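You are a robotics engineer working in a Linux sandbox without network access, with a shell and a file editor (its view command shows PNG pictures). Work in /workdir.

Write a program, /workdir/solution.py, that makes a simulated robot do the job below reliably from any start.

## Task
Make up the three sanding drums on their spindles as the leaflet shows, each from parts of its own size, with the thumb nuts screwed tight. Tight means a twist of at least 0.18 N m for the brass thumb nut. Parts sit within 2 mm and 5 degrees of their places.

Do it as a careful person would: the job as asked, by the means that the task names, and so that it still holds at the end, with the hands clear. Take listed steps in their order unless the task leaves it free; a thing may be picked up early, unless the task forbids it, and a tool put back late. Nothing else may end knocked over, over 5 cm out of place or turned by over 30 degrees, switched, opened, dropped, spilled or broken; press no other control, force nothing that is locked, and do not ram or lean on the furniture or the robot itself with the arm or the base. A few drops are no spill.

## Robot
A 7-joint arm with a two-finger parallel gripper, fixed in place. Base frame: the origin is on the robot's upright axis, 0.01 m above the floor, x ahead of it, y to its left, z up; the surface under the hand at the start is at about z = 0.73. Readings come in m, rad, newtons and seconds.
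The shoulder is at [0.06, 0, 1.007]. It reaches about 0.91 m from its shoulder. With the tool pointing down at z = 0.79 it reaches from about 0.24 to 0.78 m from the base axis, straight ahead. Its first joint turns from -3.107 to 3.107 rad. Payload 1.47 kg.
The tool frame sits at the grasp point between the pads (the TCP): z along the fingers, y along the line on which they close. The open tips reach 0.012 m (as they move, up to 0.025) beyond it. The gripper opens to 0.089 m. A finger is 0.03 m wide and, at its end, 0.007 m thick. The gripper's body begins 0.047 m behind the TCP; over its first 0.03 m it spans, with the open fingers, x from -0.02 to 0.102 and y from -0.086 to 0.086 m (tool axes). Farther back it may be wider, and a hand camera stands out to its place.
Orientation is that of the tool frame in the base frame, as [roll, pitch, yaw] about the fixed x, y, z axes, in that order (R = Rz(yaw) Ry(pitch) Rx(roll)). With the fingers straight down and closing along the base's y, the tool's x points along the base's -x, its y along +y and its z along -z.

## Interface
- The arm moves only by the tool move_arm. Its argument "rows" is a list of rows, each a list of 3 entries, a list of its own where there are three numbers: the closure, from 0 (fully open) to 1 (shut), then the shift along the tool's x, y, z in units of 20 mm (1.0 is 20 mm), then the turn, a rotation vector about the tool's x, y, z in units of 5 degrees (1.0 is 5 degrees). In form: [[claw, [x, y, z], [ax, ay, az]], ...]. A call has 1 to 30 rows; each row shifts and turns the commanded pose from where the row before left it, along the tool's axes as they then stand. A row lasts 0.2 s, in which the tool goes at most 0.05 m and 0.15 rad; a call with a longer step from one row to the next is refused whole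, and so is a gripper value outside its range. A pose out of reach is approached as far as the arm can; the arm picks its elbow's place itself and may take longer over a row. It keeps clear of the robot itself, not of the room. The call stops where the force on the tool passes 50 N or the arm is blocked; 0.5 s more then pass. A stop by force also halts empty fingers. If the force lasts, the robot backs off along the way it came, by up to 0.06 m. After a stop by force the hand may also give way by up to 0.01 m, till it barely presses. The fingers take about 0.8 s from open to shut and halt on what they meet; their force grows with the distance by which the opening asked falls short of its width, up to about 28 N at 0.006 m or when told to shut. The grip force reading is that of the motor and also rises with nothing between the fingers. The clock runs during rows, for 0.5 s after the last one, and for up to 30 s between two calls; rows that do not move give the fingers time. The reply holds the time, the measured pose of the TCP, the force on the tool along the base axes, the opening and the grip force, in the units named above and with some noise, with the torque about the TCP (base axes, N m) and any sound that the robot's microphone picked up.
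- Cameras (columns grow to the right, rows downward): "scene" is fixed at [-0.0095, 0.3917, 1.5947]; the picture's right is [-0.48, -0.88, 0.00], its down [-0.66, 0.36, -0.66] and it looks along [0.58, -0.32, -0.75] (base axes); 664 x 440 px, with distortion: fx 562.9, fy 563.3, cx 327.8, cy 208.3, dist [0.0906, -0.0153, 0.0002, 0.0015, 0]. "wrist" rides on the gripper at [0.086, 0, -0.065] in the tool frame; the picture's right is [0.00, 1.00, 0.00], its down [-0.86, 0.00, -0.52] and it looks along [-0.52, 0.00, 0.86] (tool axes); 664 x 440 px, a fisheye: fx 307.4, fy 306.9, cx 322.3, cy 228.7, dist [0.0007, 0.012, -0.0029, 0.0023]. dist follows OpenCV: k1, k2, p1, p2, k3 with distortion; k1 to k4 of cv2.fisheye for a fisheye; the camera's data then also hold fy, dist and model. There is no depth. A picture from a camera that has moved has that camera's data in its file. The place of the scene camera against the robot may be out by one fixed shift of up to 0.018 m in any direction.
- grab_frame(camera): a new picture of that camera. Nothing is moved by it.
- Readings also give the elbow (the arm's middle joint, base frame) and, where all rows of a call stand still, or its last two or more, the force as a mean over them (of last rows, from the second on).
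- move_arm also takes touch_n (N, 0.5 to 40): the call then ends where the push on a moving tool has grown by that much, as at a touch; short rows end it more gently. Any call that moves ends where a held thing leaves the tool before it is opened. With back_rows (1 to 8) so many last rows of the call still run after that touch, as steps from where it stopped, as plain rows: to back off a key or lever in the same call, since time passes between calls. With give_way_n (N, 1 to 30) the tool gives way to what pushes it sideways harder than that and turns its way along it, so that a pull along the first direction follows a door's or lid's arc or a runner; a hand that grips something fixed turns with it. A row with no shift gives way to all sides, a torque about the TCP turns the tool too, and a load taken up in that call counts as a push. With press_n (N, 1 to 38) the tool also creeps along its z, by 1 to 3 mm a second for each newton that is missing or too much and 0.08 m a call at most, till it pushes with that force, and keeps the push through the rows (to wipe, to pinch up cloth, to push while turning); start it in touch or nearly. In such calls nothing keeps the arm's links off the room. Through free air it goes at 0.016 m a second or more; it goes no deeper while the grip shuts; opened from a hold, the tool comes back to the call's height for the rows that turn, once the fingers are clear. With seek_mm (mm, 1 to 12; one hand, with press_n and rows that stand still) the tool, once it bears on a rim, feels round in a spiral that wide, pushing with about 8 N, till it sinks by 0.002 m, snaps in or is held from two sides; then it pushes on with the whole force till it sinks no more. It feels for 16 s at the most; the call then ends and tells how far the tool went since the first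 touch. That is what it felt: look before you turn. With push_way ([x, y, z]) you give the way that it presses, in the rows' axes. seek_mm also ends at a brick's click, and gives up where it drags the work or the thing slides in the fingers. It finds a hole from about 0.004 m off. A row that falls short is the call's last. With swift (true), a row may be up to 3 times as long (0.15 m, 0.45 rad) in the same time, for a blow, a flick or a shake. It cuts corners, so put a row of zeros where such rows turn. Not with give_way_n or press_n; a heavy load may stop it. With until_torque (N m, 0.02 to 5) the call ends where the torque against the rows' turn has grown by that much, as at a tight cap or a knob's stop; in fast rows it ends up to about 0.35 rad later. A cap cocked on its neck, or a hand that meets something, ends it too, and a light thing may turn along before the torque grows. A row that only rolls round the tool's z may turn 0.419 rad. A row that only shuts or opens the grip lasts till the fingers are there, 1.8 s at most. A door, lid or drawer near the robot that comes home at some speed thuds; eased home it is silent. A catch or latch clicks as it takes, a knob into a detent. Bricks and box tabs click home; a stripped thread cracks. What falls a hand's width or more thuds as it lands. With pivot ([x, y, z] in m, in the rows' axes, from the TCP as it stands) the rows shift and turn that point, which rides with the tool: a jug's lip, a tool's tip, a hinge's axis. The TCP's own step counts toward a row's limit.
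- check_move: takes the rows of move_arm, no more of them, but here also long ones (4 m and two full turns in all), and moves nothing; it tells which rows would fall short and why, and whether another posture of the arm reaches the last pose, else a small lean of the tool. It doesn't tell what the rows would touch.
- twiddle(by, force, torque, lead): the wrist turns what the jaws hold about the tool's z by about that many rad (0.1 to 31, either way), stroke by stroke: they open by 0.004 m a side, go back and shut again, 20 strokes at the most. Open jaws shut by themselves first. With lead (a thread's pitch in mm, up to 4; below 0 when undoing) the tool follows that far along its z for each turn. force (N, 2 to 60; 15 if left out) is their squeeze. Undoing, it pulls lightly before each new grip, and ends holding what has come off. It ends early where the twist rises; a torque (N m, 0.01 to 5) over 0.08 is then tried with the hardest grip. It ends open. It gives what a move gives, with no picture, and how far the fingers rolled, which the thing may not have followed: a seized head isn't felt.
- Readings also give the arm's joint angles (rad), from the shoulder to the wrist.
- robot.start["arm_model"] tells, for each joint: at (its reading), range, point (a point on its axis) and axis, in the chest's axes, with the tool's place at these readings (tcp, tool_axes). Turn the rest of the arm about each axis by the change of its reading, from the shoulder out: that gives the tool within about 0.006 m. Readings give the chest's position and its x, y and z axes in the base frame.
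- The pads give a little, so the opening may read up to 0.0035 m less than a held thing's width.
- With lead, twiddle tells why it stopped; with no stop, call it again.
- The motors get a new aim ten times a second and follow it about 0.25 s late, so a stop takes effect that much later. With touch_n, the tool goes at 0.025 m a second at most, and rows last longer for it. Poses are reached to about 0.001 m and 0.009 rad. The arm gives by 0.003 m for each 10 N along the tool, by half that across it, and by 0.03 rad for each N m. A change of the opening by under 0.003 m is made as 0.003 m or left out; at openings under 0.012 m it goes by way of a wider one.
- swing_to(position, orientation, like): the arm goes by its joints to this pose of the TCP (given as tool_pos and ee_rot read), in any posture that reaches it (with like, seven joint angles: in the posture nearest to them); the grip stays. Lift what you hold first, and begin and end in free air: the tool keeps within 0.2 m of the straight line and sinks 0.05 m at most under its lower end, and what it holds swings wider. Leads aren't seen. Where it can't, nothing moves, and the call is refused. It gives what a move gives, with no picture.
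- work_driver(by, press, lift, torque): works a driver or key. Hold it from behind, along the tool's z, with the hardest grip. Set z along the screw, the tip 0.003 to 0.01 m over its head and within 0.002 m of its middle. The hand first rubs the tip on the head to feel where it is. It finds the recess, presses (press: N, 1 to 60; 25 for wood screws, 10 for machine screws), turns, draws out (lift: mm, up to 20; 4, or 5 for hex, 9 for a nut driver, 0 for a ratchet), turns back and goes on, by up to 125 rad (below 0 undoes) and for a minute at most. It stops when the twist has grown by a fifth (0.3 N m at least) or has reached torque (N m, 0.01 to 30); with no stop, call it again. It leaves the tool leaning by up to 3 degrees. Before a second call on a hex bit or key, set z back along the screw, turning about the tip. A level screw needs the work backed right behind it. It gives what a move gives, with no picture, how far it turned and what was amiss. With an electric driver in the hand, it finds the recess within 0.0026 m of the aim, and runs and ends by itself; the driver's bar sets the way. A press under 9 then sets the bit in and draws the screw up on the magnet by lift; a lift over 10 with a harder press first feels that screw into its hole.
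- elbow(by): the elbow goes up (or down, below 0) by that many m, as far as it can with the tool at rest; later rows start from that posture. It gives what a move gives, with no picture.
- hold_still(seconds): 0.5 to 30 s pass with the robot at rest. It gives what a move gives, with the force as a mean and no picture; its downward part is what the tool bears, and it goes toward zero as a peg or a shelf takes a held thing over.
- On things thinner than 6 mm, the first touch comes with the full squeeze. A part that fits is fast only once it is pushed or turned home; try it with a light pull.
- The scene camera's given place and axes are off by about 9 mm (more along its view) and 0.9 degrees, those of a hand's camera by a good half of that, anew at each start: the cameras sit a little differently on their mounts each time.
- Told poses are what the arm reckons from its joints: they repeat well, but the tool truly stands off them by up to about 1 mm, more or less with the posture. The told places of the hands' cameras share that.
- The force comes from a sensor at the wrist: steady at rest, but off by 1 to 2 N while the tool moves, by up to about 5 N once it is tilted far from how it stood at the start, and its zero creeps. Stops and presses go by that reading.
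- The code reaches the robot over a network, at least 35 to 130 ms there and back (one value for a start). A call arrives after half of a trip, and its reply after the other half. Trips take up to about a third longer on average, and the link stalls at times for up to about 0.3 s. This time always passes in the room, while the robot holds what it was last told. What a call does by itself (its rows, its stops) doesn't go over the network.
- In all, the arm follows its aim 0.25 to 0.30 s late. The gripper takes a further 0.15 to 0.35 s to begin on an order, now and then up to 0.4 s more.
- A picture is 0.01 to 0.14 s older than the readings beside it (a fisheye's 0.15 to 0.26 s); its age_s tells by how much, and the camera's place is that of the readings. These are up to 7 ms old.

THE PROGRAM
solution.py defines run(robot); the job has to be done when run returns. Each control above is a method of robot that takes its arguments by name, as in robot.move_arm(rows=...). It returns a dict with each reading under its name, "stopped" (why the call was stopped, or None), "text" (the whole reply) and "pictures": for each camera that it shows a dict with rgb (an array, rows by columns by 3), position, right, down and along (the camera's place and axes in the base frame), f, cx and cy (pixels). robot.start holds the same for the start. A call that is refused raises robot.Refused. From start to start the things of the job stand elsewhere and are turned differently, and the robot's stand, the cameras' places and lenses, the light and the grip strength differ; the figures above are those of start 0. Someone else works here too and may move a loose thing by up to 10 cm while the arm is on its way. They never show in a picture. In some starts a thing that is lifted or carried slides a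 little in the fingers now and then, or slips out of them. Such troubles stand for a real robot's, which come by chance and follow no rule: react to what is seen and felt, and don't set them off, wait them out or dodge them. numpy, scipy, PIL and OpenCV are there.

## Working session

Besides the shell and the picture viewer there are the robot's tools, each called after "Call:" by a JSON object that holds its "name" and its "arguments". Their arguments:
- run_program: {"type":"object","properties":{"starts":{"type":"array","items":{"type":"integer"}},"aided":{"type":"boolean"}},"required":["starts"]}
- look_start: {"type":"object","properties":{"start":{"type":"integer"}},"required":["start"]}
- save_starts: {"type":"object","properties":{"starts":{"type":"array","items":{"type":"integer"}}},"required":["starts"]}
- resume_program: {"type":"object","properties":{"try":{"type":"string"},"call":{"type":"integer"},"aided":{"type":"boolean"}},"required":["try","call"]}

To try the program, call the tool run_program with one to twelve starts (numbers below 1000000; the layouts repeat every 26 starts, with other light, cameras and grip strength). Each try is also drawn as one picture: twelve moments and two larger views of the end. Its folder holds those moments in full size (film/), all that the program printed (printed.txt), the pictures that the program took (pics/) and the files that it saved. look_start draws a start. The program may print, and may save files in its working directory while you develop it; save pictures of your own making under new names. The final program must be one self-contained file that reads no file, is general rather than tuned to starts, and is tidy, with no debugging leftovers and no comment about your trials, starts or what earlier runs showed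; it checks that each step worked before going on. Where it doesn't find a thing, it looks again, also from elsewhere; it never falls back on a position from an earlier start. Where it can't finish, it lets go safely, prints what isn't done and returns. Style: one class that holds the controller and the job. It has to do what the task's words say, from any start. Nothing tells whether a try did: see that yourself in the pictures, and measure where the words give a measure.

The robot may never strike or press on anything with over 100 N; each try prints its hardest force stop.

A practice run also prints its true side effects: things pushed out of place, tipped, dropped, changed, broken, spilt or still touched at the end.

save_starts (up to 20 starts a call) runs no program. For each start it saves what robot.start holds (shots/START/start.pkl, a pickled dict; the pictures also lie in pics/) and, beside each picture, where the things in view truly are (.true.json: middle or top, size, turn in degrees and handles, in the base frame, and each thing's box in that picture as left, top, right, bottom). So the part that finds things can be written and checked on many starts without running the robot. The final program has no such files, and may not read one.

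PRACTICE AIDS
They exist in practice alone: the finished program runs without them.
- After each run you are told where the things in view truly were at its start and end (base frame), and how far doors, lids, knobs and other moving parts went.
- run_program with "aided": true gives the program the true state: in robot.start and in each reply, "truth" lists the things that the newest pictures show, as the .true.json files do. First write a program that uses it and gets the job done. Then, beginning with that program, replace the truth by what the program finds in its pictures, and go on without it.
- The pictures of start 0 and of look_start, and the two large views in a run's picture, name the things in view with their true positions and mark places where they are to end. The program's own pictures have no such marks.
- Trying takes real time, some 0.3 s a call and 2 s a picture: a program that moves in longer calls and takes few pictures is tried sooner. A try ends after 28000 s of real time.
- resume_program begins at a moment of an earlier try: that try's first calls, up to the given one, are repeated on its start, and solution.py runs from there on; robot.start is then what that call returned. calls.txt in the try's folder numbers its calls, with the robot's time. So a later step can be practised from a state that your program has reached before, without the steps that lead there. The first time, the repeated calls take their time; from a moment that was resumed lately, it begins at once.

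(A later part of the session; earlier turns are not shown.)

```bash
cd /workdir && cmp solution.py solution_v8.py && echo same && wc solution.py && python -c "import solution; print(solution.run)" && grep -n "^class \|^def \|^import\|^from" solution.py && grep -n "open(\|truth\|pickle\|imwrite\|np.save" solution.py; ls runs | tail -14; ls runs/054_start151
```

```text
same
 1399  8909 70048 solution.py
<function run at 0x7f387d426160>
6:from contextlib import suppress
7:from types import SimpleNamespace as Record
9:import cv2
10:import numpy as np
11:from scipy import ndimage
12:from scipy.spatial import cKDTree
13:from scipy.spatial.transform import Rotation
35:def kinds(name, stuffs, radii, h, seat, bores=(0.0049,) * 3, bevel=0.0, collar=0.0):
52:def turn(vector):
56:def wrap(angle):
60:def unit(v):
64:def bearing(p):
68:def radius(p):
72:def polar(angle, r, z):
76:def attitude(side, tilt=0.0):
81:def tip_reach(opening):
86:def aim_view(view, mount):
92:def project(view, points):
101:def sample(image, uv, smooth=cv2.INTER_LINEAR):
110:def hand_boxes(opening):
127:def mask_hand(view, margin):
144:def circle(centre, u, v, r, angles):
150:def line(a, b, outward, n):
155:def rectangle(centre, u, v, half_u, half_v, n_u, n_v):
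163:def image_normals(view, contour):
173:def find_edges(view, contour, reach, inside=None, rising=None):
201:def ramp(x, low, high):
205:def table_colour(rgb):
214:def balanced(view, gamma=1.0):
219:def make_view(picture, tool_p, tool_axes, opening, mount, margin):
235:def robust_fit(residual, x, prior, sigma, scale, rounds=3):
246:def plane_grid(centre, half, step):
254:def board_frame(pose):
259:def wood_outline(eye):
269:def board_contour(eye):
284:def placed(contour, origin, axes):
290:def spot_board(view, height):
312:def calibrate(views, pose):
343:def likeness(view, stuff):
366:def ring_score(view, rings):
378:def facing(eye, centres, axes, r):
388:def stuff_of(kind, axis):
393:def colour_score(view, kind, centres, axes):
434:def joint_score(views, kind, centres, axes):
444:def part_contour(eye, kind, centre, axis):
476:def fit_part(views, kind, centre, axis, give, frame=np.eye(3), reaches=(4, 3, 2)):
504:def search_part(views, kind, centres, axes, count):
534:def leans(axis):
538:def settle(views, match):
549:def confirm(view, part):
561:def pose_in_hand(view, kind, centre, axis):
581:def seen_as(views, stuff, points):
591:def best_pose(score, pose, spans):
604:def find_leaflet(views, guess):
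615:def find_rail(views, guess):
624:def spread(low, high, step):
628:def block_points(pose, xs, ys, zs):
633:def cylinder_points(centre, axis, r, h):
640:def part_points(part):
644:def leaflet_points(pose):
654:def board_points(pose):
662:def rail_points(pose):
668:def level_gap(points, others):
673:def distinct(points, gap):
678:def apart(points, thing):
683:def clutter_points(views, board, known):
698:def wrist_point(p, axes):
705:def stretch(p, axes):
709:def in_reach(p, axes):
713:def above(p, axes, z):
721:def clearance(points, p, axes, opening):
734:def way_down(points, p, axes, opening, z, least):
745:def lowest_tip(axes, opening):
750:def grasp_place(part, axes, width, floor):
759:def grasp_choices(part, yaw):
777:def plan_grasp(part, points, floor, z, yaw, failed=(), as_rake=False):
813:def rake_stroke(part, sleeve, floor):
830:def middle_height(kind, axis):
837:def at_rest(kind, spot, axis):
846:def postures(kind):
855:def arc(start, end, step):
866:class DrumJob:
1398:def run(robot):
052_start5264
053_start5264
054_start148
054_start149
054_start150
054_start151
054_start152
054_start153
054_start154
054_start155
054_start156
054_start157
054_start158
054_start159
calls.txt
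film
film.png
pics
printed.txt
solution.py
```

View /workdir/runs/054_start151/film.png

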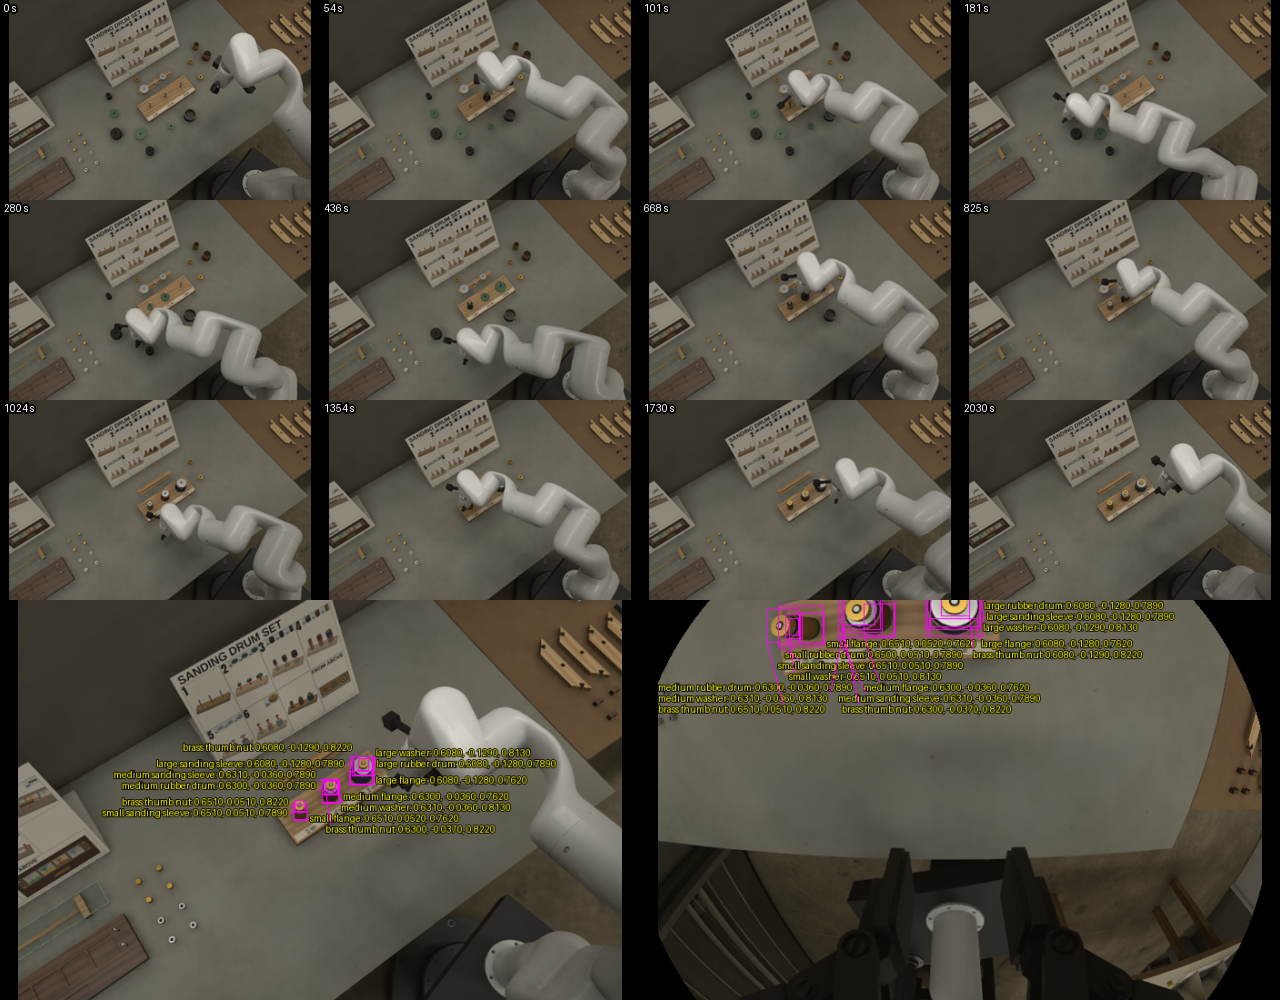

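```bash
cd /workdir && for d in runs/054_*; do echo "== $d $(cmp -s $d/solution.py solution.py && echo same-code)"; cat $d/printed.txt | tail -25; done
```

```text
== runs/054_start148 same-code
The medium sleeve has slipped from the fingers.
Looking again for the medium sleeve.
All three drums are made up. Twist borne by their nuts: small 0.26 N m, medium 0.29 N m, large 0.30 N m.
== runs/054_start149 same-code
Looking again for the large flange.
All three drums are made up. Twist borne by their nuts: small 0.34 N m, medium 0.34 N m, large 0.26 N m.
== runs/054_start150 same-code
Looking again for the large sleeve.
All three drums are made up. Twist borne by their nuts: small 0.26 N m, medium 0.31 N m, large 0.28 N m.
== runs/054_start151 same-code
The small nut has slipped from the fingers.
Looking again for the small nut.
The small nut has slipped from the fingers.
Looking again for the small nut.
The small nut has slipped from the fingers.
Looking again for the small nut.
The medium nut has slipped from the fingers.
Looking again for the medium nut.
All three drums are made up. Twist borne by their nuts: small 0.33 N m, medium 0.32 N m, large 0.28 N m.
== runs/054_start152 same-code
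The medium flange has slipped from the fingers.
Looking again for the medium flange.
The small drum did not go on; it is set down and taken anew.
All three drums are made up. Twist borne by their nuts: small 0.29 N m, medium 0.31 N m, large 0.28 N m.
== runs/054_start153 same-code
Looking again for the small flange.
All three drums are made up. Twist borne by their nuts: small 0.26 N m, medium 0.26 N m, large 0.27 N m.
== runs/054_start154 same-code
Looking again for the large flange.
All three drums are made up. Twist borne by their nuts: small 0.25 N m, medium 0.30 N m, large 0.30 N m.
== runs/054_start155 same-code
All three drums are made up. Twist borne by their nuts: small 0.26 N m, medium 0.27 N m, large 0.34 N m.
== runs/054_start156 same-code
All three drums are made up. Twist borne by their nuts: small 0.31 N m, medium 0.28 N m, large 0.30 N m.
== runs/054_start157 same-code
All three drums are made up. Twist borne by their nuts: small 0.29 N m, medium 0.27 N m, large 0.32 N m.
== runs/054_start158 same-code
Looking again for the medium flange.
All three drums are made up. Twist borne by their nuts: small 0.28 N m, medium 0.30 N m, large 0.31 N m.
== runs/054_start159 same-code
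The large washer has slipped from the fingers.
Looking again for the large washer.
The large nut has slipped from the fingers.
Looking again for the large nut.
All three drums are made up. Twist borne by their nuts: small 0.26 N m, medium 0.32 N m, large 0.29 N m.
```

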